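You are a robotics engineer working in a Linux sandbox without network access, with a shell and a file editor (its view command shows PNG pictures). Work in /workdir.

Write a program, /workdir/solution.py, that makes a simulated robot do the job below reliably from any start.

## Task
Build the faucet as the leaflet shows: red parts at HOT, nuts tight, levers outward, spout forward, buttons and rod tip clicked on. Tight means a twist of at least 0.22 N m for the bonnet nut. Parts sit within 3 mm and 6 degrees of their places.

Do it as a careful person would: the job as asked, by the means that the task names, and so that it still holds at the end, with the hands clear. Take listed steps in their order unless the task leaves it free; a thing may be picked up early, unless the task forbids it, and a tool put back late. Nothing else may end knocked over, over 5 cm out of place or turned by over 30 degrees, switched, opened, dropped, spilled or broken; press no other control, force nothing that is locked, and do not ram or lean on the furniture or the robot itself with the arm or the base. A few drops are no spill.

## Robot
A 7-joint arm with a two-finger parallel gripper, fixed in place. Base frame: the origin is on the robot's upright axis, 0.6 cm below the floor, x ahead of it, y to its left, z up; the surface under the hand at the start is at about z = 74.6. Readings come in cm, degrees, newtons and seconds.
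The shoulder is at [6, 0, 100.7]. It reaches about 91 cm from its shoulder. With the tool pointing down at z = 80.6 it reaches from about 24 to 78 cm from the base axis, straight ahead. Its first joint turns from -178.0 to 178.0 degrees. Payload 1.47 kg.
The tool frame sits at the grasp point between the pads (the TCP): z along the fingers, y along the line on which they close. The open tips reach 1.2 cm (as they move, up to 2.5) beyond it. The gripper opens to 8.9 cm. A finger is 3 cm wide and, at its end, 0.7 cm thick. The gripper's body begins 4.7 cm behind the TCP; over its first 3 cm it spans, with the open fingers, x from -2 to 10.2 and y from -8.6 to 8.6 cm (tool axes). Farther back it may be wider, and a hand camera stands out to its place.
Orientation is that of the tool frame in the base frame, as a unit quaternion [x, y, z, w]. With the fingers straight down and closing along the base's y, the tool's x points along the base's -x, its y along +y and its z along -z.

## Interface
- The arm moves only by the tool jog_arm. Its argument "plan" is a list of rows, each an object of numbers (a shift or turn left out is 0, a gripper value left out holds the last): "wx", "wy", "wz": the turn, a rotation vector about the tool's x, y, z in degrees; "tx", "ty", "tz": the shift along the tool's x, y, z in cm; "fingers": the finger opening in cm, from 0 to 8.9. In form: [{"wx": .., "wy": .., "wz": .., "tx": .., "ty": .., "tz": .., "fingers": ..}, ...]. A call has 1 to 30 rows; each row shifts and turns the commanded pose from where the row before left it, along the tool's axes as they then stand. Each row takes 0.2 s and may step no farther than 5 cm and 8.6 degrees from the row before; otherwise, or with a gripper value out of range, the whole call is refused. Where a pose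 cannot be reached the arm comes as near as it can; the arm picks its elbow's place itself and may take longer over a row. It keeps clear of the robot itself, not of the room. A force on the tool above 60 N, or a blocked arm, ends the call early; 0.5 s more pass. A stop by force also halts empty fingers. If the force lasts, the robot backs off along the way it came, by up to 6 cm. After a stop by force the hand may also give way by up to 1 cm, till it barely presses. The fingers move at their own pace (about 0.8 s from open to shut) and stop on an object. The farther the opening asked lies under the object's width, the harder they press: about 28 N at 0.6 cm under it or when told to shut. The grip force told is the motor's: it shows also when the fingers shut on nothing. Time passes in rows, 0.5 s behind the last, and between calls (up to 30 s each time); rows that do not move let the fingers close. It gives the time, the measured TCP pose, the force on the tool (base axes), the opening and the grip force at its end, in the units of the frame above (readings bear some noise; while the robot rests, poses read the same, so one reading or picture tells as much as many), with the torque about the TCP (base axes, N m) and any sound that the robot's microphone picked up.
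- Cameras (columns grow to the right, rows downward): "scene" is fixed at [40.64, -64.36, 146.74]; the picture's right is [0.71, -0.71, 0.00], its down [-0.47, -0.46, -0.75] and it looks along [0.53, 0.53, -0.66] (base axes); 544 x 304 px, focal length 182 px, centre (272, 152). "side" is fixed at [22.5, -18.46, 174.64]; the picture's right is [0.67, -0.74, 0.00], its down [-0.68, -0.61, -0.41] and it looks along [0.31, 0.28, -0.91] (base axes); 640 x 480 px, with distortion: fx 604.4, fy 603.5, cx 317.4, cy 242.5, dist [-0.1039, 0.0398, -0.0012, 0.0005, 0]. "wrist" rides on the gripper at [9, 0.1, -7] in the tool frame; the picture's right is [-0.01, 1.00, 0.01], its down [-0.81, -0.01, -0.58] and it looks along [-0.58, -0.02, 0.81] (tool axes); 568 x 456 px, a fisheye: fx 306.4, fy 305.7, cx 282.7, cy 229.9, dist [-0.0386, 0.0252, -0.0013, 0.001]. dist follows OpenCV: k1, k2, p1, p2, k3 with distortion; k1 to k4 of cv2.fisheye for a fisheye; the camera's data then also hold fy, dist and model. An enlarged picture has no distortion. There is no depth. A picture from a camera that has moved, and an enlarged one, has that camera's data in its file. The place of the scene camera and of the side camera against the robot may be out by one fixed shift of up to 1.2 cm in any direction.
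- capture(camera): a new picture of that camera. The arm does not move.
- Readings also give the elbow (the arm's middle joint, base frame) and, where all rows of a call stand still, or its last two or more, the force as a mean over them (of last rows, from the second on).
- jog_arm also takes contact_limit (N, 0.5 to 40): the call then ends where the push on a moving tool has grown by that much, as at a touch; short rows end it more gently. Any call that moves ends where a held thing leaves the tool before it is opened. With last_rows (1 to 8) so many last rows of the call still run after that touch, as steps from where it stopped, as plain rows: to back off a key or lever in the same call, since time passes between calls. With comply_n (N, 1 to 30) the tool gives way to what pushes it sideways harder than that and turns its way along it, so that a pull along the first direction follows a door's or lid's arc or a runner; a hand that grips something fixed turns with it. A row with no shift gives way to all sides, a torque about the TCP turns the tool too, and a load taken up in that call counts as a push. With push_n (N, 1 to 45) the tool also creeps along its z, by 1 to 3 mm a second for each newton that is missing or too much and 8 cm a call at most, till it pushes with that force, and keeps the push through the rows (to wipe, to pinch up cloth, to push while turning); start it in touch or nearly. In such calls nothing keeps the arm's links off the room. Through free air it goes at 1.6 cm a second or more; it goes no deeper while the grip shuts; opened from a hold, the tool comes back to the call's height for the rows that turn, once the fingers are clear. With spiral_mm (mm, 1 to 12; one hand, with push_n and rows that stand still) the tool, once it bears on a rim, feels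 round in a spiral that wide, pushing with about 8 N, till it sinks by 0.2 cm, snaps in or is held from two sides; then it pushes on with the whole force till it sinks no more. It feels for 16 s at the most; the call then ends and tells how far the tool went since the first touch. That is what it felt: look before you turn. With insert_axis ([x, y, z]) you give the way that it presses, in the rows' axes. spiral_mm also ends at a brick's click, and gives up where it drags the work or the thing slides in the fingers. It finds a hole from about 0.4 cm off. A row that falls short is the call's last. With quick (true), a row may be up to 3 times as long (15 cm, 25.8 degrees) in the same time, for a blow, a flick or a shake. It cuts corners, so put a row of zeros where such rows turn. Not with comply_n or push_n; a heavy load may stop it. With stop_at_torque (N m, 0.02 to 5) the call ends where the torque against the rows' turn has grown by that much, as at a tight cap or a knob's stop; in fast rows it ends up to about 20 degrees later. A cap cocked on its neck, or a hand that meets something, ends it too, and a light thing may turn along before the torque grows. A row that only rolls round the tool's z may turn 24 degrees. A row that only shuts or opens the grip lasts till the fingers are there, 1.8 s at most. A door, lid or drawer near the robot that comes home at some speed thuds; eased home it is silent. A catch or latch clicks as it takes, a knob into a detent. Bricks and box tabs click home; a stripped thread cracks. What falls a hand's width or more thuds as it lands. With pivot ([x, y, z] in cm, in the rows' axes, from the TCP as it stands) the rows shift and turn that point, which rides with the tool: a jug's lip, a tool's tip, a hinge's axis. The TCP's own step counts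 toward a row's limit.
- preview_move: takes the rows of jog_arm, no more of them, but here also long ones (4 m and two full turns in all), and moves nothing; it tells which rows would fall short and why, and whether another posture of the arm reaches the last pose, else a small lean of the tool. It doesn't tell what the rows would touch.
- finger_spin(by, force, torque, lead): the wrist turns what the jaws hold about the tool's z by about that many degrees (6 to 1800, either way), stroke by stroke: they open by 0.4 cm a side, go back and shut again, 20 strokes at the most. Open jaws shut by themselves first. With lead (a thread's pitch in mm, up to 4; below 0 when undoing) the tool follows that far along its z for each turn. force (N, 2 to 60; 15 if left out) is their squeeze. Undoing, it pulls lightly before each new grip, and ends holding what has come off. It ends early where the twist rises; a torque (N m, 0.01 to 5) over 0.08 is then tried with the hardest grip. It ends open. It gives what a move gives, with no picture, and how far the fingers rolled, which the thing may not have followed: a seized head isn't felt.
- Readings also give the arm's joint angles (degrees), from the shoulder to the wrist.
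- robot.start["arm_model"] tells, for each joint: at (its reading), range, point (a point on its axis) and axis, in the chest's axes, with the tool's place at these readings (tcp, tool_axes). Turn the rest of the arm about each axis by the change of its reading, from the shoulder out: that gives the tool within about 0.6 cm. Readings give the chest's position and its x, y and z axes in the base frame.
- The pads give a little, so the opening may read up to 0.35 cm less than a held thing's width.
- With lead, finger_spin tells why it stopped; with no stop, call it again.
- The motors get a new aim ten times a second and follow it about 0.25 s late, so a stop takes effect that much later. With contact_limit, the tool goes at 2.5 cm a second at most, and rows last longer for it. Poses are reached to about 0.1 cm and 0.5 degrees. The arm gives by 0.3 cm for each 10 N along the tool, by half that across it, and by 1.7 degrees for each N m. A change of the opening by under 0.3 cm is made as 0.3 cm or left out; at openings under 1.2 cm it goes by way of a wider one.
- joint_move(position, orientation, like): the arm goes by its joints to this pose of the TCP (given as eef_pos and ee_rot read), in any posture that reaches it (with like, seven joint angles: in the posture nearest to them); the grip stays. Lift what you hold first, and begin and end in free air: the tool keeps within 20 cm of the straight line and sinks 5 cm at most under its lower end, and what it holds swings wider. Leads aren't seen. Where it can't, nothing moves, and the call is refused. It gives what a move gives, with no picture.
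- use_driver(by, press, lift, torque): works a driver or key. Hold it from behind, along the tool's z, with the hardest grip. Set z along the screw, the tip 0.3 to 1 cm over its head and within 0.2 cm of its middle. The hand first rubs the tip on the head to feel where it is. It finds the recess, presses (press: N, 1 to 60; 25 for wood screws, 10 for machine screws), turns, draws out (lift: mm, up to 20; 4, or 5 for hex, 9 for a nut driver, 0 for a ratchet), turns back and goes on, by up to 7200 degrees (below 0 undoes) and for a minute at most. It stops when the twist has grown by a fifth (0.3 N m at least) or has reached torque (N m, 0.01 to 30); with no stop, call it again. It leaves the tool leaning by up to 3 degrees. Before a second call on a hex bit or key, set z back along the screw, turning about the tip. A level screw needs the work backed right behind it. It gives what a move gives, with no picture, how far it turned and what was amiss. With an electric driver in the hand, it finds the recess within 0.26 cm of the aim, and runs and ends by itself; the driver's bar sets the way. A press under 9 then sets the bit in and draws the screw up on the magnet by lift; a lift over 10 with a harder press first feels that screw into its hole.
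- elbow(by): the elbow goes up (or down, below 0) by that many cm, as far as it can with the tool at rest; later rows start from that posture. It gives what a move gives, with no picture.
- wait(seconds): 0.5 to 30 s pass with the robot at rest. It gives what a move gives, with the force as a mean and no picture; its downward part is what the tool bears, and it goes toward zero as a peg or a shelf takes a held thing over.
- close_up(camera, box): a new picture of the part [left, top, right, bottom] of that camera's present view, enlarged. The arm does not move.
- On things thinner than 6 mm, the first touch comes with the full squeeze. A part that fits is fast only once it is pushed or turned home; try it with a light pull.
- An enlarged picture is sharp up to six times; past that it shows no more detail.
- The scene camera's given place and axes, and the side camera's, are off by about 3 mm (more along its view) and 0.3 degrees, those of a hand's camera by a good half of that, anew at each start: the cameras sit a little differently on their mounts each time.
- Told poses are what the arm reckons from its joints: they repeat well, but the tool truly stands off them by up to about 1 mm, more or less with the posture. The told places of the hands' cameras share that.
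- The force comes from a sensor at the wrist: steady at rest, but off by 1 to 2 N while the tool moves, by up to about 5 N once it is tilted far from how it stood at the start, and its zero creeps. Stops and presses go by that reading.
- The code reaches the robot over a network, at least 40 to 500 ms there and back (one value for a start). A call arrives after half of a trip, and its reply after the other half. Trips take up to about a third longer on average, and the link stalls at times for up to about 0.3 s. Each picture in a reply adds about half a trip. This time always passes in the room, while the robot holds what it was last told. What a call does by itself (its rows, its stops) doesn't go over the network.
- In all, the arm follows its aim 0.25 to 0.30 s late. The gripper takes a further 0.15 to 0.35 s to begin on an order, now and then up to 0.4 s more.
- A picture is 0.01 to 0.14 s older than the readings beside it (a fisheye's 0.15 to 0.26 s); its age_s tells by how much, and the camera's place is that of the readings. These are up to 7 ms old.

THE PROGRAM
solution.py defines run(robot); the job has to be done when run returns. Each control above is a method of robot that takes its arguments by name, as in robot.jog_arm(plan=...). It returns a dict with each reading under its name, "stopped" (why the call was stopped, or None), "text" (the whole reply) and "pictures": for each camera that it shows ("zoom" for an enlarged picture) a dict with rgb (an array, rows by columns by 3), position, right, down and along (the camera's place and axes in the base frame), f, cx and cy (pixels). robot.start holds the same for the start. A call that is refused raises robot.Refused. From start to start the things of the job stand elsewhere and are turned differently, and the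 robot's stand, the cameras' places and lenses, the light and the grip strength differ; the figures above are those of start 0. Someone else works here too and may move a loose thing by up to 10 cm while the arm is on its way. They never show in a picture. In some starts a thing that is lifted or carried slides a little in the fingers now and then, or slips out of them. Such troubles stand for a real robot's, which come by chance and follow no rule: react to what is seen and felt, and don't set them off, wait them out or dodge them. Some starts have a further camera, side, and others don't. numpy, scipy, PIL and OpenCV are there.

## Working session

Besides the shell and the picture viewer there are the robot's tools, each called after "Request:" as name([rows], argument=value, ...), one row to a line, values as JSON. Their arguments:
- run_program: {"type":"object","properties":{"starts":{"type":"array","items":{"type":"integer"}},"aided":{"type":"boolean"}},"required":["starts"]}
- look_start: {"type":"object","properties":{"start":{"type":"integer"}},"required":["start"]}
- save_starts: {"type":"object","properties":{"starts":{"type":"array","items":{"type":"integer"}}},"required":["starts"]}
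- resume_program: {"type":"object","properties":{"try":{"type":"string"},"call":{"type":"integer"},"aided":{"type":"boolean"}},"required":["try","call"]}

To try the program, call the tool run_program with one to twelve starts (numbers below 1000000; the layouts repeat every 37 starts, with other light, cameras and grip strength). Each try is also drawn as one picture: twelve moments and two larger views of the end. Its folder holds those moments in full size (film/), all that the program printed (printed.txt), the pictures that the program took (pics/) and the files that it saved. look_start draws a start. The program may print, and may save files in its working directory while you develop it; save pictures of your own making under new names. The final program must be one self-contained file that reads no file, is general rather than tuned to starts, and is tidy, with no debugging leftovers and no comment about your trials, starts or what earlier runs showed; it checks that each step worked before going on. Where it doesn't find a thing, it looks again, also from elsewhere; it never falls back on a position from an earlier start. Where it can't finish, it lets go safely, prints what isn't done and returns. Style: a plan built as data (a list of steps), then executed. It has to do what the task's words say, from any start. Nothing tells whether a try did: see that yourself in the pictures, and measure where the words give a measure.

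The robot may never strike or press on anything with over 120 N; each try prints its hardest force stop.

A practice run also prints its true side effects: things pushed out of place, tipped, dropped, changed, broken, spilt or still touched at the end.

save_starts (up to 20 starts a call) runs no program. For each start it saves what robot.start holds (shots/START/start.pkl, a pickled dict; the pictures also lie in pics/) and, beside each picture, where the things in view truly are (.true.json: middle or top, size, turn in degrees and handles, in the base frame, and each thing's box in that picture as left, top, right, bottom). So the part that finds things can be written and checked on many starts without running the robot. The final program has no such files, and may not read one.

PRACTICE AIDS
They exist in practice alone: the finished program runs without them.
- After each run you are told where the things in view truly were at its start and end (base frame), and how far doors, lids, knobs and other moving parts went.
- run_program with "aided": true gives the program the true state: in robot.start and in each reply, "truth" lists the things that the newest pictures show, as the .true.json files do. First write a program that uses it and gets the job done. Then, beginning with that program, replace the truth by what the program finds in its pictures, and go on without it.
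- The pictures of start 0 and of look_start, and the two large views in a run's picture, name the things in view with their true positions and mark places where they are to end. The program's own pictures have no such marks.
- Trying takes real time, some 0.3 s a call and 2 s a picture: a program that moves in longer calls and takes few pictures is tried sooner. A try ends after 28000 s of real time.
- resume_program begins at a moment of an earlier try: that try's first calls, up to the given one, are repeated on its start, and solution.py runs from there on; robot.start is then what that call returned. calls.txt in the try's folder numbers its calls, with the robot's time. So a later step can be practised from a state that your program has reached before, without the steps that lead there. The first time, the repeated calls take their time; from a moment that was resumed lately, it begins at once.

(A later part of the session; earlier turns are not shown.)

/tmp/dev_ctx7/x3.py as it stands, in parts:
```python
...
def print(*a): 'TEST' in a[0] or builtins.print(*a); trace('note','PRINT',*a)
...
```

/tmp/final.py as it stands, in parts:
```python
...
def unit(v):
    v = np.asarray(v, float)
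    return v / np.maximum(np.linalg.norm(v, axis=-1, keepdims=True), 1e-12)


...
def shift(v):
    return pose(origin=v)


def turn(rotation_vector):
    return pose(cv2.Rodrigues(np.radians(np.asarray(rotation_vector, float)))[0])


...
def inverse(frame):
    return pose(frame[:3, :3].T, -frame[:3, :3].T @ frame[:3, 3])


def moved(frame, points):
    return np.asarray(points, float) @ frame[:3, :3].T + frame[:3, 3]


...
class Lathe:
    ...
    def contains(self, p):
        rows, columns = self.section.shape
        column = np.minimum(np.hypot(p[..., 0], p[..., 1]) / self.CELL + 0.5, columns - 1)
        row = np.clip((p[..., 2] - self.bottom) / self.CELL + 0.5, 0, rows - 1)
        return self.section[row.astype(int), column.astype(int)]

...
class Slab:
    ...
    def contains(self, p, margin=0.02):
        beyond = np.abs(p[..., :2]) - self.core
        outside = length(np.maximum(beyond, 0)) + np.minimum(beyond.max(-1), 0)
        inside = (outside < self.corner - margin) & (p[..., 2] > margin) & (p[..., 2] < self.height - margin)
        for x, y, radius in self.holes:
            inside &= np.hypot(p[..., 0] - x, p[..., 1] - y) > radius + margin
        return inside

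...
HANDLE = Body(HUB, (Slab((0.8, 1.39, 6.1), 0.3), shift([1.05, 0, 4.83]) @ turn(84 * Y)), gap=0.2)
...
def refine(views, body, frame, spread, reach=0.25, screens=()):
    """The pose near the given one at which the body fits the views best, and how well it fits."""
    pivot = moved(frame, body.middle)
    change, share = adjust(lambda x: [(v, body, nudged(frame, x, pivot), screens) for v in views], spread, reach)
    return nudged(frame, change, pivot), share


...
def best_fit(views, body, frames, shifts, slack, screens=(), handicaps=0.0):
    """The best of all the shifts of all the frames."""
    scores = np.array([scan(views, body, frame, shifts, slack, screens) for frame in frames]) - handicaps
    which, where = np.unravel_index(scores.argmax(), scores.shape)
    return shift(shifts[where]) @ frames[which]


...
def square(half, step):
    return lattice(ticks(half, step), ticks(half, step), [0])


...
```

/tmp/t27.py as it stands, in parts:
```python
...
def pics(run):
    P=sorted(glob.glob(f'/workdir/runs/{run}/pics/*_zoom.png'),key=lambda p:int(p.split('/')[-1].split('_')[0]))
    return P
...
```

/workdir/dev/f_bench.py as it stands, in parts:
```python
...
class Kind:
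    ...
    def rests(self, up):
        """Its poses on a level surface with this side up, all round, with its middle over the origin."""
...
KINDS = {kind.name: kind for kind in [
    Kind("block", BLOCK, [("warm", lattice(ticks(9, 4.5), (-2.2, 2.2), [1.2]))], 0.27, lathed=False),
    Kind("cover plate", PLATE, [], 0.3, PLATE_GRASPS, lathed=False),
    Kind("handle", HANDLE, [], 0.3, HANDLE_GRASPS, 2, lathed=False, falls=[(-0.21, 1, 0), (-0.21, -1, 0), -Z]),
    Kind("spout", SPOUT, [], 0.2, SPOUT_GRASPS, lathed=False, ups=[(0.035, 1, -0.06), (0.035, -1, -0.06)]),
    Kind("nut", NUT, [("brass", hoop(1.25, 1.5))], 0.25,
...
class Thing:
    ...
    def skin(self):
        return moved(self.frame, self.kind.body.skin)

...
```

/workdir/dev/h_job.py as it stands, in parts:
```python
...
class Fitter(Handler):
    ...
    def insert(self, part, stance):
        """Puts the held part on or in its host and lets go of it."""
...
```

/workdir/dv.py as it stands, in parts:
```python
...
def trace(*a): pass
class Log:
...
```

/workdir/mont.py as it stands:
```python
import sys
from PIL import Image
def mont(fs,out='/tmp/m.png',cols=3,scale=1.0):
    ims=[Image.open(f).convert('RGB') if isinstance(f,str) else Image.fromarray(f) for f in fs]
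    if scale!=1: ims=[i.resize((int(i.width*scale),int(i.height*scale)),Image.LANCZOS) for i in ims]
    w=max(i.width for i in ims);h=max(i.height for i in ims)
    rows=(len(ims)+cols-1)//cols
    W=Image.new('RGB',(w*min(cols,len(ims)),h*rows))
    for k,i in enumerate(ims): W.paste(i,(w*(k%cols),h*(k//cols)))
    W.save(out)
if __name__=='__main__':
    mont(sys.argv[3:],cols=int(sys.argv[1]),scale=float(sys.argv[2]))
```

```bash
cd /workdir && time ./py /tmp/t24.py; head -30 /tmp/t8.py; cat /tmp/t27.py | head -20
```

```text
rod 1 ['F9', 's1(9,0.0)F9'] 1s
nut 1 ['F7', 'F9'] 1s
nut 2 ['s1(17,0.7)F4', 's1(17,0.7)F4'] 7s
rod tip 1 ['F7', 's1(5,0.0)F6'] 2s
rod tip 2 ['s1(15,0.7)F6', 's1(15,0.7)F6'] 16s
red button 1 ['s1(6,0.0)F16', 'F16'] 6s
red button 2 ['s1(17,1.4)F16', 's1(17,1.4)F16'] 19s
red button 3 ['F12', 'F12'] 2s
red cartridge 1 ['F10', 'F13'] 1s
red cartridge 2 ['s1(5,0.0)F8', 's1(5,0.0)F7'] 4s
seat 1 ['F26', 's1(9,0.0)F26'] 2s
ring 1 ['s1(8,0.0)s0(12,1.4)F4', 's0(13,1.4)F4'] 14s
handle 1 ['s0(14,0.0)F2', 's0(19,1.4)F2'] 11s
handle 2 ['s0(14,0.0)F2', 's0(19,1.4)F2'] 11s
handle 3 ['s1(10,0.0)s0(14,0.0)F2', 's1(10,0.0)s0(14,0.0)F2'] 25s
from dv import *
import re,dv
def trace(w,*a):
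    if w=='inspect': f,st,th,sh,c=a; e=inverse(f.place_of(st))@th.frame; print(f'   d{e[:3,3].round(2)}{turn_of(e).round(1)} {sh:.2f}',end='')
dv.trace=trace
def fitter(run,k):
    R=info(run); S=R['snaps'][k]
    class Stub: start=R['start']
    f=Fitter(Arm(Stub)); f.hot=R['hot']; b=f.bench=Bench(R['F']); n=len(b.cells); b.table=np.unpackbits(S['table'])[:n*n].reshape(n,n)>0
    f.fitted={t:Thing(KINDS[k],fr) for t,(k,fr) in S['fitted'].items()}
    b.fixed+=[Thing(Kind('leaflet',leaflet_body(w)),fr) for fr,w in S['leaf']]+list(f.fitted.values()); b.loose=[Thing(KINDS[k],fr) for k,fr in S['loose']]
    return f
if __name__=='__main__':
  for run,k,n in [('025_start42',18,166),('025_start42',19,168),('025_start47',18,171),('025_start47',19,173),('025_start37',18,164),('025_start37',19,166),('025_start39',12,139),('025_start39',18,178),('025_start39',19,180)]:
    f=fitter(run,k); L=Log(run); t=time.time(); f.recognise(PLAN[k].arguments[0],[L[n-2],L[n-1]]); print(' ',run,n,round(time.time()-t,1),heading(L.F[:3,0]).round(1))
import glob,json
from dv import *
from PIL import Image
def pics(run):
    P=sorted(glob.glob(f'/workdir/runs/{run}/pics/*_zoom.png'),key=lambda p:int(p.split('/')[-1].split('_')[0]))
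    return P
def view(p,fix=np.eye(4),w=8.9,mount=None):
    d=json.load(open(p[:-3]+'json')); d['rgb']=np.array(Image.open(p).convert('RGB'))
    return d
if __name__=='__main__':
  P=pics('051_start36'); ims=[]; ks=[]
  for k,p in enumerate(P):
    if k<200: continue
    d=json.load(open(p[:-3]+'json')); q=moved(inverse(camera_pose(d)),[58.0,-27.6,75.6]); u,v=d['f']*q[:2]/q[2]+[d['cx'],d['cy']]
    im=Image.open(p); h=3.5*d['f']/q[2]
    if h<u<im.width-h and h<v<im.height-h: ims.append(np.array(im.convert('RGB').crop((u-h,v-h,u+h,v+h)).resize((150,150),Image.BICUBIC))); ks.append(k)
  print(ks); mont(ims[-24:],cols=8)
real	2m3.033s
user	2m2.664s
sys	0m0.504s
```

```bash
cd /workdir && cat > /tmp/t30.py <<'P'
from dv import *
from scipy.spatial import ConvexHull
rng=np.random.default_rng(0)
for name,kind in KINDS.items():
    if name in('block','blue button','blue cartridge'): continue
    b=kind.body; lo,hi=b.skin.min(0),b.skin.max(0); P=rng.uniform(lo,hi,(200000,3))
    ins=np.any([s.contains(moved(inverse(f),P)) for s,f in b.solids],0); c=P[ins].mean(0)
    if kind.lathed: c[:2]=0
    if kind.lathed:
        r=np.hypot(*b.skin[:,:2].T); pts=np.column_stack([-r,b.skin[:,2]-c[2]]); A=np.radians(np.arange(0,180.1,1))
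        h=-(pts@np.array([np.sin(A),np.cos(A)])).min(0); hh=np.r_[9e9,h,9e9]
        mins=[k for k in range(len(h)) if hh[k+1]<hh[k] and hh[k+1]<=hh[k+2]]
        out=[]
        for k in mins:
            a=k
            while a>0 and h[a-1]>=h[a]: a-=1
            e=k
            while e<180 and h[e+1]>=h[e]: e+=1
            out.append(f'{k}deg p={(np.cos(A[a])-np.cos(A[e]))/2:.2f} barrier={min(h[a] if a>0 else 9,h[e] if e<180 else 9)-h[k]:.3f}')
        print(name,c.round(2),out,'known',np.degrees(np.arccos(kind.sides[:,2])).round())
    else:
        H=b.skin[ConvexHull(b.skin).vertices]-c; U=unit(rng.normal(size=(600,3))); f=lambda U:-(U@H.T).min(-1)
        for s in np.r_[np.full(150,.04),np.full(100,.01)]:
            C=unit(U[:,None]+s*rng.normal(size=(len(U),12,3))); C[:,0]=U; U=C[np.arange(len(U)),f(C).argmin(1)]
        cl=[]
        for u in U:
            for k in cl:
                if k[0]@u>.99: k[1]+=1;break
            else: cl.append([u,1])
        print(name,c.round(2),[(u.round(2).tolist(),round(n/len(U),2)) for u,n in sorted(cl,key=lambda k:-k[1]) if n>3],'known',kind.sides.round(2).tolist())
P
time ./py /tmp/t30.py
```

```text
cover plate [ 0.83 -0.01  0.9 ] [([-0.0, -0.0, 1.0], 0.41), ([-0.0, 0.0, -1.0], 0.39), ([-1.0, 0.0, 0.0], 0.11), ([1.0, -0.0, -0.0], 0.07), ([0.0, -1.0, 0.0], 0.01), ([0.0, 1.0, 0.0], 0.01)] known [[0.0, 0.0, 1.0]]
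handle [ 0.56 -0.01  3.74] [([-0.12, 0.95, -0.27], 0.43), ([-0.12, -0.95, -0.27], 0.41), ([-0.0, 0.0, -1.0], 0.08), ([0.0, 0.0, 1.0], 0.07), ([-0.71, -0.0, 0.7], 0.01)] known [[0.0, 0.0, 1.0], [-0.21, 0.98, 0.0], [-0.21, -0.98, 0.0], [-0.0, -0.0, -1.0]]
spout [-2.46 -0.01  6.98] [([0.01, 1.0, -0.07], 0.5), ([0.02, -1.0, -0.07], 0.49), ([-0.99, 0.0, -0.14], 0.01)] known [[0.03, 1.0, -0.06], [0.03, -1.0, -0.06]]
nut [0.   0.   0.92] ['0deg p=0.26 barrier=0.996', '90deg p=0.41 barrier=0.098', '180deg p=0.34 barrier=1.096'] known [  0.  90. 180.]
ring [0.   0.   0.45] ['0deg p=0.37 barrier=1.271', '90deg p=0.26 barrier=0.060', '180deg p=0.37 barrier=1.269'] known [ 0. 90.]
red cartridge [0.   0.   1.81] ['0deg p=0.03 barrier=0.106', '75deg p=0.38 barrier=0.003', '90deg p=0.15 barrier=0.007', '105deg p=0.44 barrier=0.014', '180deg p=0.00 barrier=0.015'] known [  0.  75. 105.]
red button [0.   0.   0.95] ['0deg p=0.06 barrier=0.124', '60deg p=0.31 barrier=0.035', '90deg p=0.34 barrier=0.032', '180deg p=0.29 barrier=0.400'] known [  0.  90. 180.  60.]
seat [0.  0.  0.7] ['0deg p=0.13 barrier=0.255', '45deg p=0.05 barrier=0.001', '90deg p=0.63 barrier=0.210', '135deg p=0.05 barrier=0.001', '180deg p=0.13 barrier=0.255'] known [ 0. 90.]
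rod tip [0.  0.  0.9] ['0deg p=0.13 barrier=0.305', '90deg p=0.67 barrier=0.201', '135deg p=0.14 barrier=0.010', '180deg p=0.06 barrier=0.129'] known [  0.  90. 180.]
rod [0.   0.   3.59] ['0deg p=0.00 barrier=0.001', '90deg p=1.00 barrier=3.288', '180deg p=0.00 barrier=0.006'] known [ 0. 90.]
real	0m2.140s
user	0m2.738s
sys	0m0.183s
```

```bash
cd /workdir && grep -l "handle: the part slipped" runs/*/printed.txt; cat dv.py | head -60; cat runs/050_start30/printed.txt
```

```text
runs/040_start13/printed.txt
runs/040_start14/printed.txt
runs/040_start15/printed.txt
runs/040_start17/printed.txt
runs/048_start94/printed.txt
runs/050_start30/printed.txt
import pickle,sys,time
import numpy as np
np.set_printoptions(precision=3,suppress=True,linewidth=170)
import glob
for _f in sorted(glob.glob('/workdir/dev/[a-h]_*.py')): exec(compile(open(_f).read(),_f,'exec'))
from mont import mont
def oldlog(run,fix=np.eye(4)):
    L=pickle.load(open(f'/workdir/runs/{run}/log.pkl','rb')); out={}
    for tag,pic,p,R,w,tr in L: out.setdefault(tag,[]).append(View(unz(pic),fix,pose(R,p),w))
    return out
def draw(view,items,k=1,gain=1.0):
    im=np.clip(255*(view.rgb/255)**(1/gain),0,255).astype(np.uint8)
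    im=cv2.resize(im,None,fx=k,fy=k,interpolation=cv2.INTER_CUBIC)
    for it in items:
        _,uv,n=view.outline(it[0],it[1],it[2] if len(it)>2 else ())
        if not len(uv): continue
        o,c=view.edge_offsets(uv,n,2.5)
        for p,oo,cc in zip(uv,o,c):
            cv2.circle(im,tuple(np.round(((p+.5)*k-.5)*8).astype(int).tolist()),9,(0,255,0) if cc>.3 and abs(oo)<2 else (255,0,255),-1,cv2.LINE_AA,3)
    return im
def fitdims(sights,x0,spread,windows=(12,12,8,8,5,5,3,3,2,2,2),verbose=True):
    """like adjust, but bodies depend on x as well"""
    x0=np.array(x0,float); x=x0.copy(); spread=np.array(spread,float); free=np.flatnonzero(spread)
    for w in windows:
        S=sights(x); V=[sights(x+1e-5*np.eye(len(x))[i]) for i in free]
        N=np.diag(spread[free]**-2.); b=-(x-x0)[free]/spread[free]**2; hits=[];res=[]
        for k,(view,body,fr,scr) in enumerate(S):
            eye=moved(inverse(fr),view.eye); P,Tn=body.all_edges(eye,body.gap)
            seen=~body.hides(P,eye)&view.shows(moved(fr,P))
            uv=view.pixels(moved(fr,P[seen])); n=unit(view.pixels(moved(fr,P[seen]+.01*Tn[seen]))-uv)[:,::-1]*[-1,1]
            o,c=view.edge_offsets(uv,n,w); J=[]
            for v in V:
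                Q=v[k][1].all_edges(eye,body.gap)[0]
                if len(Q)!=len(P): Q=P
                J.append(((view.pixels(moved(v[k][2],Q[seen]))-uv)*n).sum(1)/1e-5)
            J=np.array(J).T; W=c*np.maximum(1-(o/(1.2*w))**2,0)**2
            N+=J.T*W@J/w**2*4; b+=J.T@(W*o)/w**2*4; hits.append(W.mean()); res.append(np.sqrt((W*o*o).sum()/W.sum()))
        x[free]+=np.linalg.solve(N,b)
    if verbose: print('hits',np.round(hits,2),'rms',np.round(res,2))
    return x
def P6(x): return shift(x[:3])@turn(x[3:6])
SURV={2:'018_start2',**{k:f'019_start{k}' for k in (0,3,4,5,7,8,9,10,11)}}
DECKS={0:77.62,2:76.02,3:76.68,4:76.95,5:77.65,6:76.43,7:77.12,8:77.02,9:76.88,10:76.65,11:76.12}
def info(run): return pickle.load(open(f'/workdir/runs/{run}/info.pkl','rb'))
NM={'bonnet nut':'nut','cold cartridge':'blue cartridge','hot cartridge':'red cartridge','cold index button':'blue button','hot index button':'red button','cover plate':'plate','faucet handle':'handle','lift rod':'rod','lift rod tip':'rod tip','spout':'spout','spout ring':'ring','valve seat':'seat','parts block':'block'}

def unz(pic): return pic if pic['rgb'].ndim==3 else {**pic,'rgb':cv2.imdecode(pic['rgb'],1)}
def trace(*a): pass
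class Log:
    def __init__(s,run): s.L=pickle.load(open(f'/workdir/runs/{run}/log.pkl','rb')); s.I=info(run); s.F=s.I['F']
    def __getitem__(s,i): tag,pic,p,R,w,tr=s.L[i]; return View(unz(pic),s.I['fix'],pose(R,p),w)
    def rgb(s,i): return unz(s.L[i][1])['rgb']
HOT handle: the part slipped out of the fingers
HOT handle: it has slid too far in the fingers
The faucet is built.
```

```bash
cd /workdir && cat dev/x2.py | head -70; for r in 040_start13 040_start14 040_start15 040_start17 048_start94; do echo == $r; grep -A8 "handle: the part slipped" runs/$r/printed.txt | cut -c1-170 | head -24; done
```

```text
import pickle,time
np.set_printoptions(precision=2,suppress=True,linewidth=170)
LOG=[]; TAG=['']
_enl=Arm.enlarge
def _enlarge(self,box):
    v=_enl(self,box)
    LOG.append((TAG[0],dict(rgb=cv2.imencode('.jpg',v.rgb,[1,97])[1],position=v.told[:3,3],right=v.told[:3,0],down=v.told[:3,1],along=v.told[:3,2],f=v.f,cx=v.centre[0]+.5,cy=v.centre[1]+.5),v.tool[:3,3],v.tool[:3,:3],v.opening,None)); return v
Arm.enlarge=_enlarge
== 040_start13
HOT handle: the part slipped out of the fingers
HOT handle: the part slipped out of the fingers
done
== 040_start14
COLD handle: the part slipped out of the fingers
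HOT button: the red button is no longer where it was
done
== 040_start15
COLD handle: the part slipped out of the fingers
done
== 040_start17
HOT handle: the part slipped out of the fingers
done
== 048_start94
HOT handle: the part slipped out of the fingers
HOT handle: the part slipped out of the fingers
FAILED no handle was found
```

```bash
cd /workdir && cat dev/x3.py | cut -c1-220 | head -40; ls runs/040_start13; cat tv.py
```

```text
def trace(what,*a):
    out=what
    if what=='sighted': th,fr,sh,hid=a; out+=f' {th.kind.name} d{fr[:3,3]-th.frame[:3,3]} {sh:.2f} {"HID" if hid else ""}'
    if what=='hold': h,k,s,sl,ss=a; out+=f' kept{k[:3,3]-h[:3,3]}{turn_of(k@inverse(h)).round(1)} {s:.2f} slid{sl[:3,3]-h[:3,3]}{turn_of(sl@inverse(h)).round(1)} {ss:.2f}'
    if what=='take': th,m,b=a; out+=f' {th.kind.name} sc{th.score:.2f} s{th.side} @{moved(inverse(ST["F"]),th.middle).round(1)} cost {m.grasp.cost:.1f}+{m.start.cost:.1f}+{m.goal.cost:.1f} lean{angle_between(m.grasp.fram
    if what=='host': th,fr,sh=a; out+=f' {th.kind.name} d{fr[:3,3]-th.frame[:3,3]} {sh:.2f}'
    if what in('sunk','spiral'): f,l,idle=a; out+=f' left {l:.2f} at{(inverse(ST["F"])@f.arm.tool@f.in_hand)[:3,3]} F{(f.arm.force-idle).round(0)}'
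    if what=='inspect': f,st,th,sh,c=a; e=inverse(f.place_of(st))@th.frame; out+=f' d{e[:3,3]}{turn_of(e).round(1)} {sh:.2f} col{c:.2f}'
    if what=='spin': f,r=a; out+=f' {r.get("fingers rolled")} {r["stopped"]} z{f.height_of(f.arm.tool):.2f} '+str({k:v for k,v in r.items() if k not in STD})
    if what=='twist': out+=f' {a[0]:.2f}'
    if what=='pressed': f,idle=a; out+=f' tip z{f.height_of(f.arm.tool)-fingertip(0):.2f} F{(f.arm.force-idle).round(0)} clicks{f.arm.clicks} bend{(f.arm.tool-f.arm.aim)[:3,3]}'
    if what=='note': out=' '.join(map(str,a))
    open('trace.txt','a').write(f'[{len(LOG)}|{NC[0]}] {out}\n')
STD={'stopped','text','time_s','eef_pos','ee_rot','force','torque','grip_width','grasp_force','joint angles','elbow',"joints allow a turn about the tool's z of",'chest position','chest axes','pictures','truth','mean forc
NEG=True; ST={}; NC=[0]
_call=Arm.call
def _c(self,control,aim=None,**k):
    NC[0]+=1; b=(self.force,(self.tool-self.aim)[:3,3]); old=self.state
    try: return _call(self,control,aim,**k)
    finally:
        r=self.state
        if r is not old and (r['stopped'] or r.get('heard')): trace('note','  !',control,(r['stopped'] or '')[:60],r.get('heard',''),np.array(r['force']),'w',r['grip_width'],'before',*b,'at',moved(inverse(ST.get('F',np.e
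Arm.call=_c
_e2=Arm.enlarge
def _e(self,box): NC[0]+=1; return _e2(self,box)
Arm.enlarge=_e
import builtins
def print(*a): 'TEST' in a[0] or builtins.print(*a); trace('note','PRINT',*a)
RESUME=None; LAST=99; DROP=0
def snapshot(f):
    b=f.bench; a=f.arm
    return dict(t=a.state['time_s'],leaf=[(t.frame,t.kind.body.solids[0][0].core[1]*2) for t in b.fixed if t.kind.name=='leaflet'],fitted={k:(t.kind.name,t.frame.copy()) for k,t in f.fitted.items()},loose=[(t.kind.name,t
_pick=Handler.pick; DROPPED=set()
def _p(self,thing,move):
    _pick(self,thing,move); a=self.arm
    rng=np.random.default_rng(int(a.state['time_s']*10))
    if TAG[0] not in DROPPED:
        DROPPED.add(TAG[0])
        if rng.random()<DROP:
            a.move(a.linkage.raised(a.aim,7)); d=unit((self.bench.faucet[:3,3]+8*self.bench.faucet[:3,0]-a.tool[:3,3])*[1,1,0])
calls.txt
film
film.png
info.pkl
log.pkl
pics
printed.txt
solution.py
trace.txt
import sys,re
L=open(f'/workdir/runs/{sys.argv[1]}/trace.txt').read()
L=re.sub(r'\[ +','[',L); L=re.sub(r' +\]',']',L); L=re.sub(r' +',' ',L); L=re.sub(r'-0\.(?=[ \]])','0',L); L=re.sub(r'(\d)\.(?=[ \]])',r'\1',L); L=re.sub(r'(?<![\d])0\.(\d)',r'.\1',L); L=re.sub(r'\n\[\d+\|\d+\] twist',' tw',L)
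L=L.split('\n'); on=len(sys.argv)<3; n=0
for l in L:
    if len(sys.argv)>2 and '=====' in l: on=bool(re.search(sys.argv[2],l))
    if on and n<(int(sys.argv[3]) if len(sys.argv)>3 else 999): print(l[:260]); n+=1
```

```bash
cd /workdir && grep -H "take handle sc[0-9.]* s[123]" runs/*/trace.txt | cut -c1-150; cat > /tmp/t31.py <<'P'
import sys,re,glob; sys.path.insert(0,'/tmp')
from dv import *
kind=KINDS['handle']; ims=[]
for p in sorted(glob.glob('/workdir/runs/*/trace.txt')):
    run=p.split('/')[-2]
    for l in open(p):
        m=re.match(r'\[(\d+)\|\d+\] take handle sc[\d.]+ s([12]) @\[(.*?)\]',l)
        if not m: continue
        try: L=Log(run)
        except Exception as e: continue
        n=int(m[1]); mid=moved(L.F,np.array(m[3].split(),float)); vs=[L[n-2],L[n-1]]; sg=1 if m[2]=='1' else -1; out=[]
        lev=L.F[2,3]-3
        for up in [(-.21,sg,0),(-.17,sg,-.14),(-.12,.95*sg,-.27)]:
            best=(0,None)
            R=kind.rests(unit(up))[0]
            frs=[]
            for yaw in range(0,360,6):
                r=turn(yaw*Z)@R; c=moved(r,HANDLE.middle); frs.append(shift([*(mid-c)[:2],lev])@r)
            fr=best_fit(vs,HANDLE,frs,square(1.0,.2),.15)
            fr,s=refine(vs,HANDLE,fr,[.3,.3,.03,0,0,3],.15); out.append(round(float(s),2))
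        print(run,n,out)
P
time ./py /tmp/t31.py
```

```text
runs/026_start41/trace.txt:[130|983] take handle sc0.46 s2 @[13.3 16.7 -1.1] cost 5.0+0.9+0.2 lean90 to[ -0. -32.  -1.] []
runs/026_start41/trace.txt:[135|1023] take handle sc0.46 s2 @[ -1.3 -28.1  -1.4] cost 5.0+0.2+0.2 lean90 to[ -4. -51.  -1.] []
runs/026_start41/trace.txt:[140|1063] take handle sc0.43 s2 @[ -3.1 -47.1  -1.4] cost 5.0+0.2+0.2 lean90 to[ -1. -31.  -1.] []
runs/026_start41/trace.txt:[145|1108] take handle sc0.46 s2 @[ -2.  -27.2  -1.4] cost 5.0+0.4+0.2 lean90 to[ -4. -50.  -1.] []
runs/026_start41/trace.txt:[150|1148] take handle sc0.45 s2 @[ -3.3 -46.3  -1.3] cost 5.0+0.4+0.2 lean90 to[ -1. -30.  -1.] []
runs/026_start41/trace.txt:[155|1192] take handle sc0.45 s2 @[ -2.7 -26.5  -1.5] cost 5.0+0.2+0.2 lean90 to[ -4. -49.  -1.] []
runs/026_start41/trace.txt:[160|1236] take handle sc0.44 s2 @[ -3.3 -45.7  -1.3] cost 5.0+0.6+0.2 lean90 to[ -1. -30.  -1.] []
runs/026_start41/trace.txt:[178|1369] take handle sc0.46 s2 @[ -2.3 -26.2  -1.4] cost 5.0+0.2+0.2 lean90 to[ -4. -49.  -1.] []
runs/026_start41/trace.txt:[183|1409] take handle sc0.43 s2 @[ -3.6 -45.4  -1.9] cost 7.2+4.0+5.1 lean60 to[-4. 29. -3.] []
runs/040_start13/trace.txt:[212|1550] take handle sc0.50 s2 @[-8.4 24.4 -1.5] cost 5.0+0.3+0.4 lean90 to[-4. 38. -1.] []
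runs/040_start13/trace.txt:[217|1594] take handle sc0.45 s2 @[-3.3 42.1 -1.4] cost 6.5+2.9+4.7 lean60 to[-8. 26. -3.] []
runs/040_start13/trace.txt:[224|1650] take handle sc0.45 s2 @[-6.2 16.8 -1.5] cost 6.5+3.0+4.6 lean60 to[-6. 36. -3.] []
runs/040_start13/trace.txt:[231|1704] take handle sc0.47 s2 @[-2.8 45.7 -1.3] cost 6.5+3.6+6.0 lean60 to[-7. 27. -3.] []
runs/040_start13/trace.txt:[238|1765] take handle sc0.48 s2 @[-1.7 37.3 -1.4] cost 6.5+3.4+4.7 lean60 to[-9. 25. -3.] []
runs/040_start13/trace.txt:[247|1816] take handle sc0.47 s2 @[ 0.1 34.2 -1.1] cost 5.0+1.0+0.2 lean90 to[-13.  22.  -1.] []
runs/040_start13/trace.txt:[252|1856] take handle sc0.45 s2 @[-8.8 21.4 -1.5] cost 6.5+3.3+4.7 lean60 to[-6. 40. -3.] []
runs/040_start13/trace.txt:[259|1925] take handle sc0.50 s2 @[ 3.9 43.1 -1.1] cost 5.0+0.9+0.2 lean90 to[-9. 28. -1.] []
runs/040_start13/trace.txt:[264|1972] take handle sc0.50 s2 @[-5.9 26.  -1.9] cost 7.2+3.2+5.1 lean60 to[-6. 46. -3.] []
runs/040_start14/trace.txt:[145|1130] take handle sc0.46 s2 @[-1.7 23.4 -1. ] cost 5.0+0.8+0.3 lean90 to[-5. 39. -1.] []
runs/040_start14/trace.txt:[150|1170] take handle sc0.46 s2 @[-3.3 42.7 -1.4] cost 6.5+2.7+4.6 lean60 to[ 7. 29. -3.] []
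runs/040_start15/trace.txt:[156|1196] take handle sc0.44 s2 @[ 1.6 12.6 -1.4] cost 1.3+1.3+0.2 lean90 to[-5. 16. -1.] []
runs/040_start15/trace.txt:[158|1221] take handle sc0.45 s2 @[-0.7 16.  -1.4] cost 5.8+2.2+0.1 lean75 to[-5. 32. -1.] []
runs/040_start15/trace.txt:[163|1260] take handle sc0.46 s2 @[-2.9 35.1 -1.4] cost 6.5+2.8+4.7 lean60 to[-11.  22.  -3.] []
runs/040_start17/trace.txt:[353|2400] take handle sc0.47 s1 @[-1.  34.4 -1.5] cost 6.5+3.2+4.8 lean60 to[ -6. -29.  -3.] []
runs/043_start20/trace.txt:[12|104] take handle sc0.48 s2 @[-2.3 38.5 -1.5] cost 6.5+2.1+5.0 lean60 to[14. 26. -3.] []
runs/046_start59/trace.txt:[189|1370] take handle sc0.51 s3 @[15.3 -1.8  0.1] cost 8.6+5.4+0.6 lean105 to[ -8. -46.  -1.] []
runs/046_start59/trace.txt:[194|1428] take handle sc0.40 s2 @[ -6.1 -49.2  -1.2] cost 6.5+3.0+5.0 lean60 to[-6. 34. -3.] []
runs/048_start94/trace.txt:[135|1039] take handle sc0.45 s1 @[10.3 24.5 -1.5] cost 6.5+1.4+5.0 lean60 to[ -6. -50.  -3.] []
026_start41 130 [0.33, 0.47, 0.59]
026_start41 135 [0.61, 0.41, 0.23]
026_start41 140 [0.56, 0.39, 0.25]
026_start41 145 [0.58, 0.41, 0.29]
026_start41 150 [0.56, 0.37, 0.25]
026_start41 155 [0.59, 0.39, 0.29]
026_start41 160 [0.55, 0.36, 0.25]
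026_start41 178 [0.59, 0.4, 0.28]
026_start41 183 [0.57, 0.36, 0.25]
040_start13 212 [0.65, 0.44, 0.37]
040_start13 217 [0.52, 0.37, 0.32]
040_start13 224 [0.54, 0.29, 0.3]
040_start13 231 [0.57, 0.3, 0.26]
040_start13 238 [0.56, 0.4, 0.27]
040_start13 247 [0.31, 0.36, 0.57]
040_start13 252 [0.54, 0.4, 0.32]
040_start13 259 [0.34, 0.44, 0.6]
040_start13 264 [0.6, 0.4, 0.28]
040_start14 145 [0.27, 0.3, 0.47]
040_start14 150 [0.53, 0.4, 0.33]
040_start15 156 [0.51, 0.36, 0.27]
040_start15 158 [0.53, 0.34, 0.31]
040_start15 163 [0.49, 0.4, 0.24]
040_start17 353 [0.57, 0.43, 0.31]
043_start20 12 [0.59, 0.35, 0.21]
046_start59 194 [0.42, 0.34, 0.26]
048_start94 135 [0.51, 0.41, 0.36]
real	0m25.658s
user	0m25.282s
sys	0m0.360s
```

```bash
cd /workdir && ls runs/051_start33 && wc -l runs/051_start33/calls.txt && sed -n '1,12p' runs/051_start33/calls.txt | cut -c1-200; ls runs/051_start33/pics | head -5;  ls runs/051_start33/pics/*zoom.png | wc -l; cat dev/d_arm.py
```

```text
calls.txt
film
film.png
pics
printed.txt
solution.py
2197 runs/051_start33/calls.txt
1 0.8 s jog_arm
2 3.1 s joint_move
3 5.4 s joint_move
4 6.5 s jog_arm
5 6.6 s close_up
6 8.8 s jog_arm
7 10.0 s joint_move
8 11.2 s joint_move
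9 12.3 s jog_arm
10 12.4 s close_up
11 15.4 s jog_arm
12 17.4 s joint_move
000_scene.json
000_scene.png
000_side.json
000_side.png
000_wrist.json
289
# ---------------------------------------------------------------- the arm

class Setback(Exception):
    """Something did not go as planned; the step may be tried again."""


class Refusal(Setback):
    """The robot refused a call."""


class Impasse(Exception):
    """The job can't be finished."""


def pointing_down(position, yaw, lean=0.0):
    """A tool pose with x (the camera's side) at this heading and the fingers leaning that way."""
    return shift(position) @ turn(yaw * Z) @ turn(-lean * Y) @ turn(180 * X)


def line_of_poses(start, end, step=3.0, swivel=7.0):
    change = turn_of(inverse(start) @ end)
    way = end[:3, 3] - start[:3, 3]
    count = int(np.ceil(max(length(way) / step, length(change) / swivel, 1e-6)))
    return [shift(way * k / count) @ start @ turn(change * k / count) for k in range(1, count + 1)]


class Linkage:
    """The arm's kinematics, with the elbow kept on top."""

    FREE = [0, 1, 3, 4, 5, 6]
    WRIST, REACH = -24.7 * Z, 71.0

    def __init__(self, start):
        model = start["arm_model"]
        chest = pose(np.transpose(start["chest axes"]), start["chest position"])
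        self.at, self.limits = np.array(model["at"]), np.array(model["range"]) + [8, -8]
        self.limits[3, 0], self.limits[6] = 40, self.limits[6] + [10, -10]
        self.points = moved(chest, model["point"])
        self.axes = unit(np.array(model["axis"]) @ chest[:3, :3].T)
        self.tool = chest @ pose(Rotation.from_matrix(np.transpose(model["tool_axes"])).as_matrix(), model["tcp"])
        self.shoulder = self.points[0]

    def bearing(self, point):
        return heading(point - self.shoulder)

    def range_of(self, point):
        return length((point - self.shoulder)[..., :2])

    def raised(self, tool, rise):
        """The pose lifted by so much, and drawn in as far as the arm's reach demands."""
        wrist = moved(tool, self.WRIST) + rise * Z - self.shoulder
        beyond = length(wrist[:2]) - np.sqrt(max((self.REACH - 0.5) ** 2 - wrist[2] ** 2, 0))
        return shift(rise * Z - np.clip(beyond, 0, abs(rise)) * unit(wrist * [1, 1, 0])) @ tool

    def forward(self, angles):
        """The tool's pose and how it changes with each joint (cm and degrees a degree)."""
        chain, points, axes = np.eye(4), [], []
        for point, axis, change in zip(self.points, self.axes, angles - self.at):
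            points.append(moved(chain, point))
            axes.append(chain[:3, :3] @ axis)
            joint = turn(axis * change)
            joint[:3, 3] = point - joint[:3, :3] @ point
            chain = chain @ joint
        tool = chain @ self.tool
        return tool, np.hstack([np.radians(np.cross(axes, tool[:3, 3] - points)), axes]).T

    def solve(self, tool):
        """Joint angles for a tool pose, or None if it is not in easy reach."""
        wrist = moved(tool, self.WRIST)
        if length(wrist - self.shoulder) > self.REACH:
            return None
        bearing = self.bearing(wrist)
        angles = np.array([bearing, 15, 0, 105, 0, 60, 0], float)
        upright = swing(tool[:3, 2], -Z) @ tool
        angles[6] = wrapped(bearing - heading(upright[:3, 0]))
        for _ in range(25):
            here, slopes = self.forward(angles)
            error = np.r_[tool[:3, 3] - here[:3, 3], turn_of(tool @ inverse(here))]
            if length(error) < 0.02:
                angles[6] = wrapped(angles[6])
                within = (angles > self.limits[:, 0]).all() and (angles < self.limits[:, 1]).all()
                # The wrist may bend up past straight only for a long reach, with the hand in the arm's plane.
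                stretching = self.range_of(tool[:3, 3]) > 72 and abs(angles[4]) < 10
                return angles if within and (angles[5] > 6 or stretching) else None
            slopes = slopes[:, self.FREE]
            step = np.linalg.solve(slopes.T @ slopes + 1e-4 * np.eye(6), slopes.T @ error)
            angles[self.FREE] += step * min(1, 25 / np.abs(step).max())
        return None


class Arm:
    """The robot's controls, in terms of poses in the base frame."""

    SIGHT, NOTCH, GIVE = 17, 0.3, 0.06

    def __init__(self, robot):
        self.robot, self.state = robot, robot.start
        self.linkage = Linkage(robot.start)
        self.lens = robot.start["pictures"]["wrist"]
        self.mounts = [inverse(self.tool) @ camera_pose(self.lens)]
        self.mount_error = np.eye(4)
        self.aim = self.tool
        self.clicks = 0
        self.held_width = 0.0

    @property
    def tool(self):
        return pose(Rotation.from_quat(self.state["ee_rot"]).as_matrix(), self.state["eef_pos"])

    @property
    def joints(self):
        return np.array(self.state["joint angles"], float)

    @property
    def opening(self):
        return self.state["grip_width"]

    @property
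    def force(self):
        return np.array(self.state.get("mean force", self.state["force"]), float)

    @property
    def mount(self):
        """The camera's told pose in the tool frame, as a mean over the rounded readings."""
        mounts = np.array(self.mounts)
        return pose(Rotation.from_matrix(mounts[:, :3, :3]).mean().as_matrix(), mounts[:, :3, 3].mean(0))

    def call(self, control, aim=None, **arguments):
        """Calls a control that is to leave the tool commanded to the aim. Gives the reply."""
        try:
            reply = getattr(self.robot, control)(**arguments)
        except self.robot.Refused as refusal:
            raise Refusal(f"{control} was refused: {refusal}") from refusal
        self.state = reply
        self.clicks += any(sound in str(reply.get("heard")) for sound in ("snap", "click"))
        self.aim = self.tool if aim is None or reply["stopped"] else aim
        if "left the tool" in str(reply["stopped"]) or self.held_width and self.opening < self.held_width / 2:
            self.held_width = 0.0
            raise Setback("the part slipped out of the fingers")
        return reply

    def slide(self, goal, step=3.0, opening=None, settle=0, **options):
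        """Moves the tool along a straight line. Gives the reason for an early stop, or None."""
        poses = [self.aim, *line_of_poses(self.aim, goal, step), *[goal] * settle]
        changes = [inverse(before) @ after for before, after in zip(poses, poses[1:])]
        rows = [dict(zip(("tx", "ty", "tz", "wx", "wy", "wz"), np.r_[c[:3, 3], turn_of(c)].tolist())) for c in changes]
        if opening is not None:
            rows[0]["fingers"] = float(np.clip(opening, 0, WIDEST))
        for first in range(0, len(rows), 30):
            plan = rows[first:first + 30]
            stopped = self.call("jog_arm", poses[first + len(plan)], plan=plan, **options)["stopped"]
            if stopped:
                return stopped
        return None

    def move(self, goal, **options):
        """A slide that nothing should stop."""
        stopped = self.slide(goal, **options)
        if stopped:
            raise Setback(f"the arm was stopped ({stopped})")

    def feel(self, goal, limit=5.0, **options):
        """A slow slide that ends at a touch."""
        return self.slide(goal, 0.5, contact_limit=limit, **options)

    def trim(self, goal):
        """Takes out the small error that the joints leave at a goal."""
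        for _ in range(3):
            error = goal[:3, 3] - self.tool[:3, 3]
            if length(error) > 0.06:
                self.move(shift(np.clip(0.8 * error, -0.2, 0.2)) @ self.aim)

    def sink(self, goal, limit, idle):
        """Lowers the tool in small steps to the goal, or till it pushes with the limit or a click is heard.

        It gives way to forces from the side; idle is the force that is read in free air. Gives the greatest push.
        """
        clicks, push = self.clicks, 0.0
        for _ in range(int((self.tool[2, 3] - goal[2, 3]) / self.NOTCH + limit / 3) + 2):
            error, force = goal[:3, 3] - self.tool[:3, 3], self.force - idle
            push = max(push, force[2])
            if error[2] > -0.06 or force[2] > limit:
                break
            if self.clicks > clicks:
                limit = 0
            aside = 0.6 * (error + self.GIVE * force)
            if self.slide(shift([*aside[:2], max(error[2], -self.NOTCH)]) @ self.aim):
                break
        return push

    def relax(self, idle):
        """Yields to the force on the tool till next to none is left."""
        for _ in range(8):
            force, bend = self.force - idle, self.tool[:3, 3] - self.aim[:3, 3]
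            if length(force) > 2.0:
                way = 0.6 * bend if length(bend) > 0.3 else self.GIVE * force * [0.4, 0.4, 0.7]
                self.move(shift(way) @ self.aim, step=0.6)

    def grip(self, opening):
        self.held_width = 0.0
        self.call("jog_arm", self.aim, plan=[{"fingers": float(np.clip(opening, 0, WIDEST))}])

    def rest(self):
        """Stands still for a moment. Gives the force on the tool."""
        self.call("jog_arm", self.aim, plan=[{}, {}])
        return self.force

    def legs_to(self, angles, longest):
        """Joint angles on the way from the present ones to these, about so many degrees apart."""
        if angles is None:
            raise Setback("the arm can't get there")
        count = int(np.abs((angles - self.joints) * [1, 2, 1, 2, 1, 1, 0.4]).max() / longest) + 1
        return np.linspace(self.joints, angles, count + 1)

    def travel(self, goal, lack, opening=None):
        """Goes up, across by the joints, and down; lack(tool) tells by how much a pose is too low."""
        linkage, extra = self.linkage, 0.0
        for _ in range(6):
            start, end = (linkage.raised(tool, max(lack(tool), 0) + extra) for tool in (self.aim, goal))
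            first, last = linkage.solve(start), linkage.solve(end)
            if first is None or last is None:
                break
            worst = max(lack(linkage.forward(angles)[0]) for angles in np.linspace(first, last, 16))
            if worst < 1.0:
                break
            extra += worst
        self.move(start, opening=opening)
        for angles in self.legs_to(last, 45)[1:]:
            self.swing_to(linkage.forward(angles)[0], angles)
        self.come_down(goal)

    def carry(self, goal, lack):
        """Goes to the goal gently, in short legs, and no higher than it has to."""
        linkage = self.linkage
        way = self.legs_to(linkage.solve(linkage.raised(goal, max(lack(goal), 0))), 6)
        for before, after in zip(way, way[1:]):
            tools = [linkage.forward(angles)[0] for angles in np.linspace(before, after, 4)]
            height = max(tool[2, 3] + lack(tool) for tool in tools)
            if height > self.aim[2, 3] + 0.5:
                self.move(linkage.raised(self.aim, height - self.aim[2, 3]), step=1.5)
            self.swing_to(linkage.raised(tools[-1], height - tools[-1][2, 3]), after)
        self.come_down(goal)

    def swing_to(self, tool, like):
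        try:
            stopped = self.call("joint_move", tool, position=tool[:3, 3].tolist(), like=like.tolist(),
                                orientation=Rotation.from_matrix(tool[:3, :3]).as_quat().tolist())["stopped"]
        except Refusal:
            trace("note", "joint_move refused")
            stopped = self.slide(tool)
        if stopped:
            raise Setback(f"the arm was stopped ({stopped})")

    def come_down(self, goal):
        if length((goal - self.aim)[:3, 3]) > 0.5 and self.feel(goal, 7.0):
            raise Setback("the hand met something on its way down")

    def viewpoint(self, spot, distance, swivel=0.0, slants=(0, -10, 10, -20, 20, 30, -30, 40)):
        """A pose in reach from which the camera looks down on the spot, as little aslant as it can."""
        target = moved(self.mount, [0, 0, 0]) + distance * moved(turn(-self.SIGHT * Y), Z)
        for yaw in self.linkage.bearing(spot) + swivel * np.array([1, 0.5, 0]):
            for slant in slants:
                tool = pointing_down(spot, yaw, self.SIGHT + slant) @ shift(-target)
                if self.linkage.range_of(tool[:3, 3]) > 25 and self.linkage.solve(tool) is not None:
                    return tool
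        raise Setback("the camera can't be brought there")

    def fisheye(self, points):
        """The pixels of points in the wrist camera's own picture."""
        p = moved(inverse(self.tool @ self.mount @ self.mount_error), points)
        angle = np.arctan2(length(p[:, :2]), p[:, 2])
        bent = angle * np.polyval([*self.lens["dist"][::-1], 1], angle ** 2)
        return unit(p[:, :2]) * bent[:, None] * [self.lens["f"], self.lens["fy"]] + [self.lens["cx"], self.lens["cy"]]

    def look(self, points, margin):
        """An enlarged picture of the points, with a margin round them, once the arm is at rest."""
        self.rest()
        around = np.reshape(points, (-1, 1, 3)) + margin * unit(lattice(*[(-1, 0, 1)] * 3))
        uv = self.fisheye(around.reshape(-1, 3))
        size = np.array(self.lens["rgb"].shape[1::-1])
        low = np.clip(uv.min(0), 0, size - 40)
        return self.enlarge([*low, *np.clip(uv.max(0), low + 40, size)])

    def enlarge(self, box):
        picture = self.robot.close_up(camera="wrist", box=[float(edge) for edge in box])["pictures"]["zoom"]
        self.mounts.append(inverse(self.tool) @ camera_pose(picture))
        return View(picture, self.mount_error, camera_pose(picture) @ inverse(self.mount), self.opening)
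```

```bash
cd /workdir && cat > /tmp/t32.py <<'P'
import sys; sys.path.insert(0,'/tmp')
from t27 import *
run,a,b=sys.argv[1],int(sys.argv[2]),int(sys.argv[3]); w=int(sys.argv[4]) if len(sys.argv)>4 else 130
P=pics(run); ims=[]
for k in range(a,min(b,len(P))):
    im=np.array(Image.open(P[k]).convert('RGB').resize((w,int(w*.85)),Image.BICUBIC)); cv2.putText(im,str(k),(2,11),0,.4,(255,255,0),1); ims.append(im)
cols=1560//w
ims+=[ims[0]*0]*(-len(ims)%cols)
Image.fromarray(np.vstack([np.hstack(ims[i:i+cols]) for i in range(0,len(ims),cols)])).save('/tmp/m.png')
P
./py /tmp/t32.py 051_start33 72 180
```

```text
(no output)
```

View /tmp/m.png

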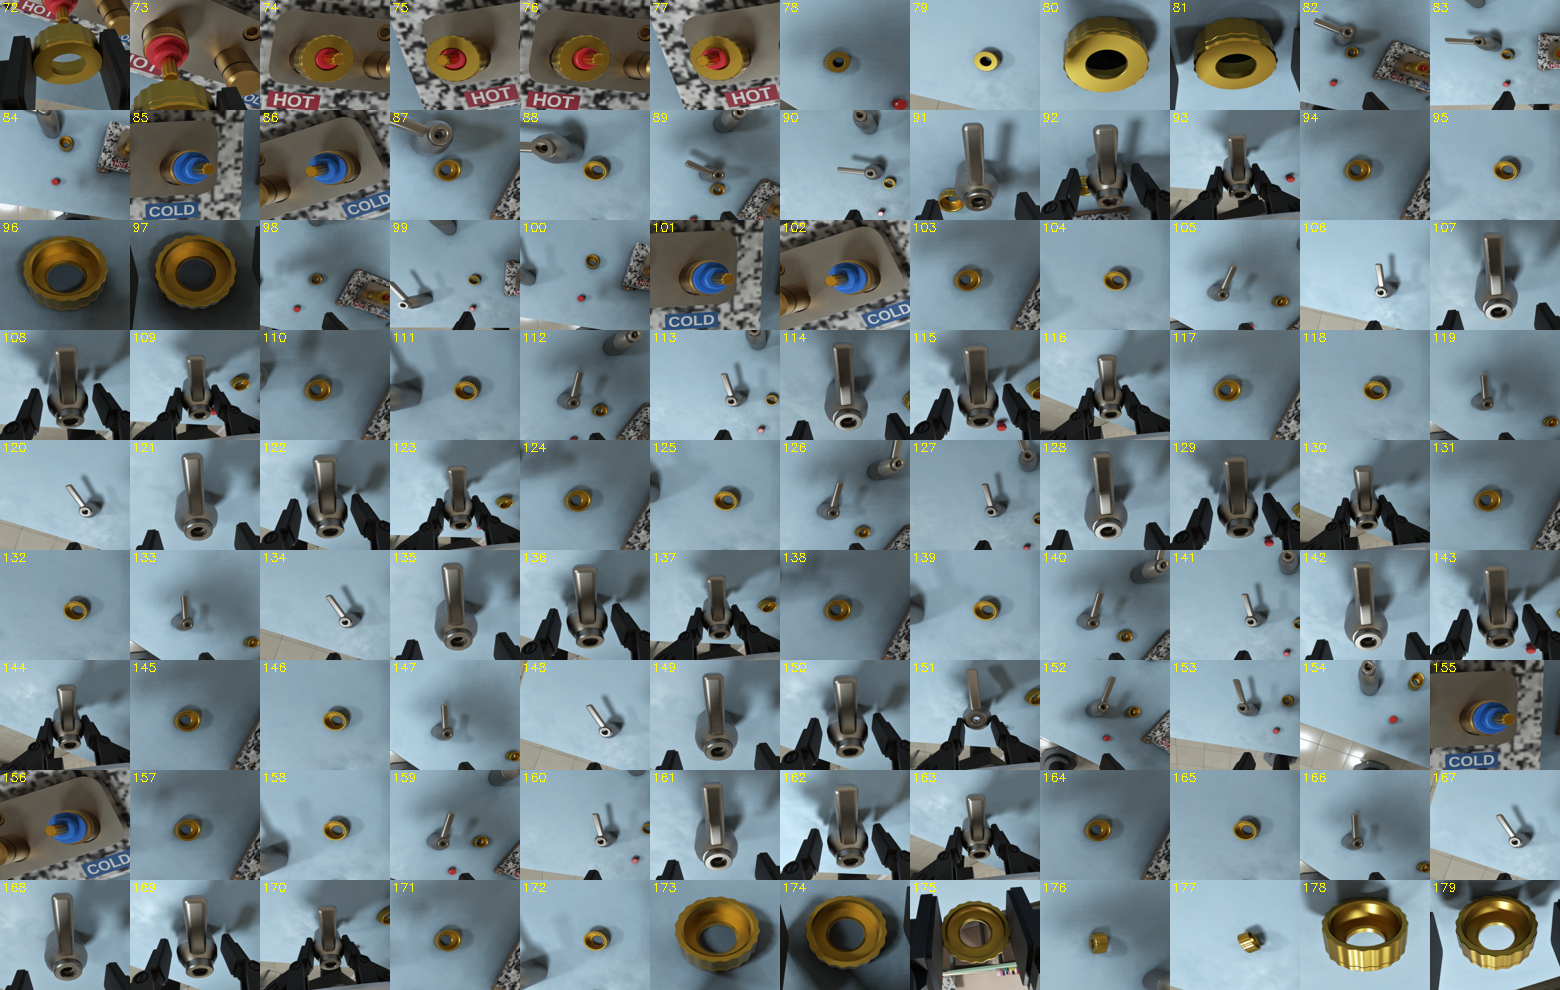

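```bash
cd /workdir && ./py /tmp/t32.py 051_start33 174 214 195
```

```text
(no output)
```

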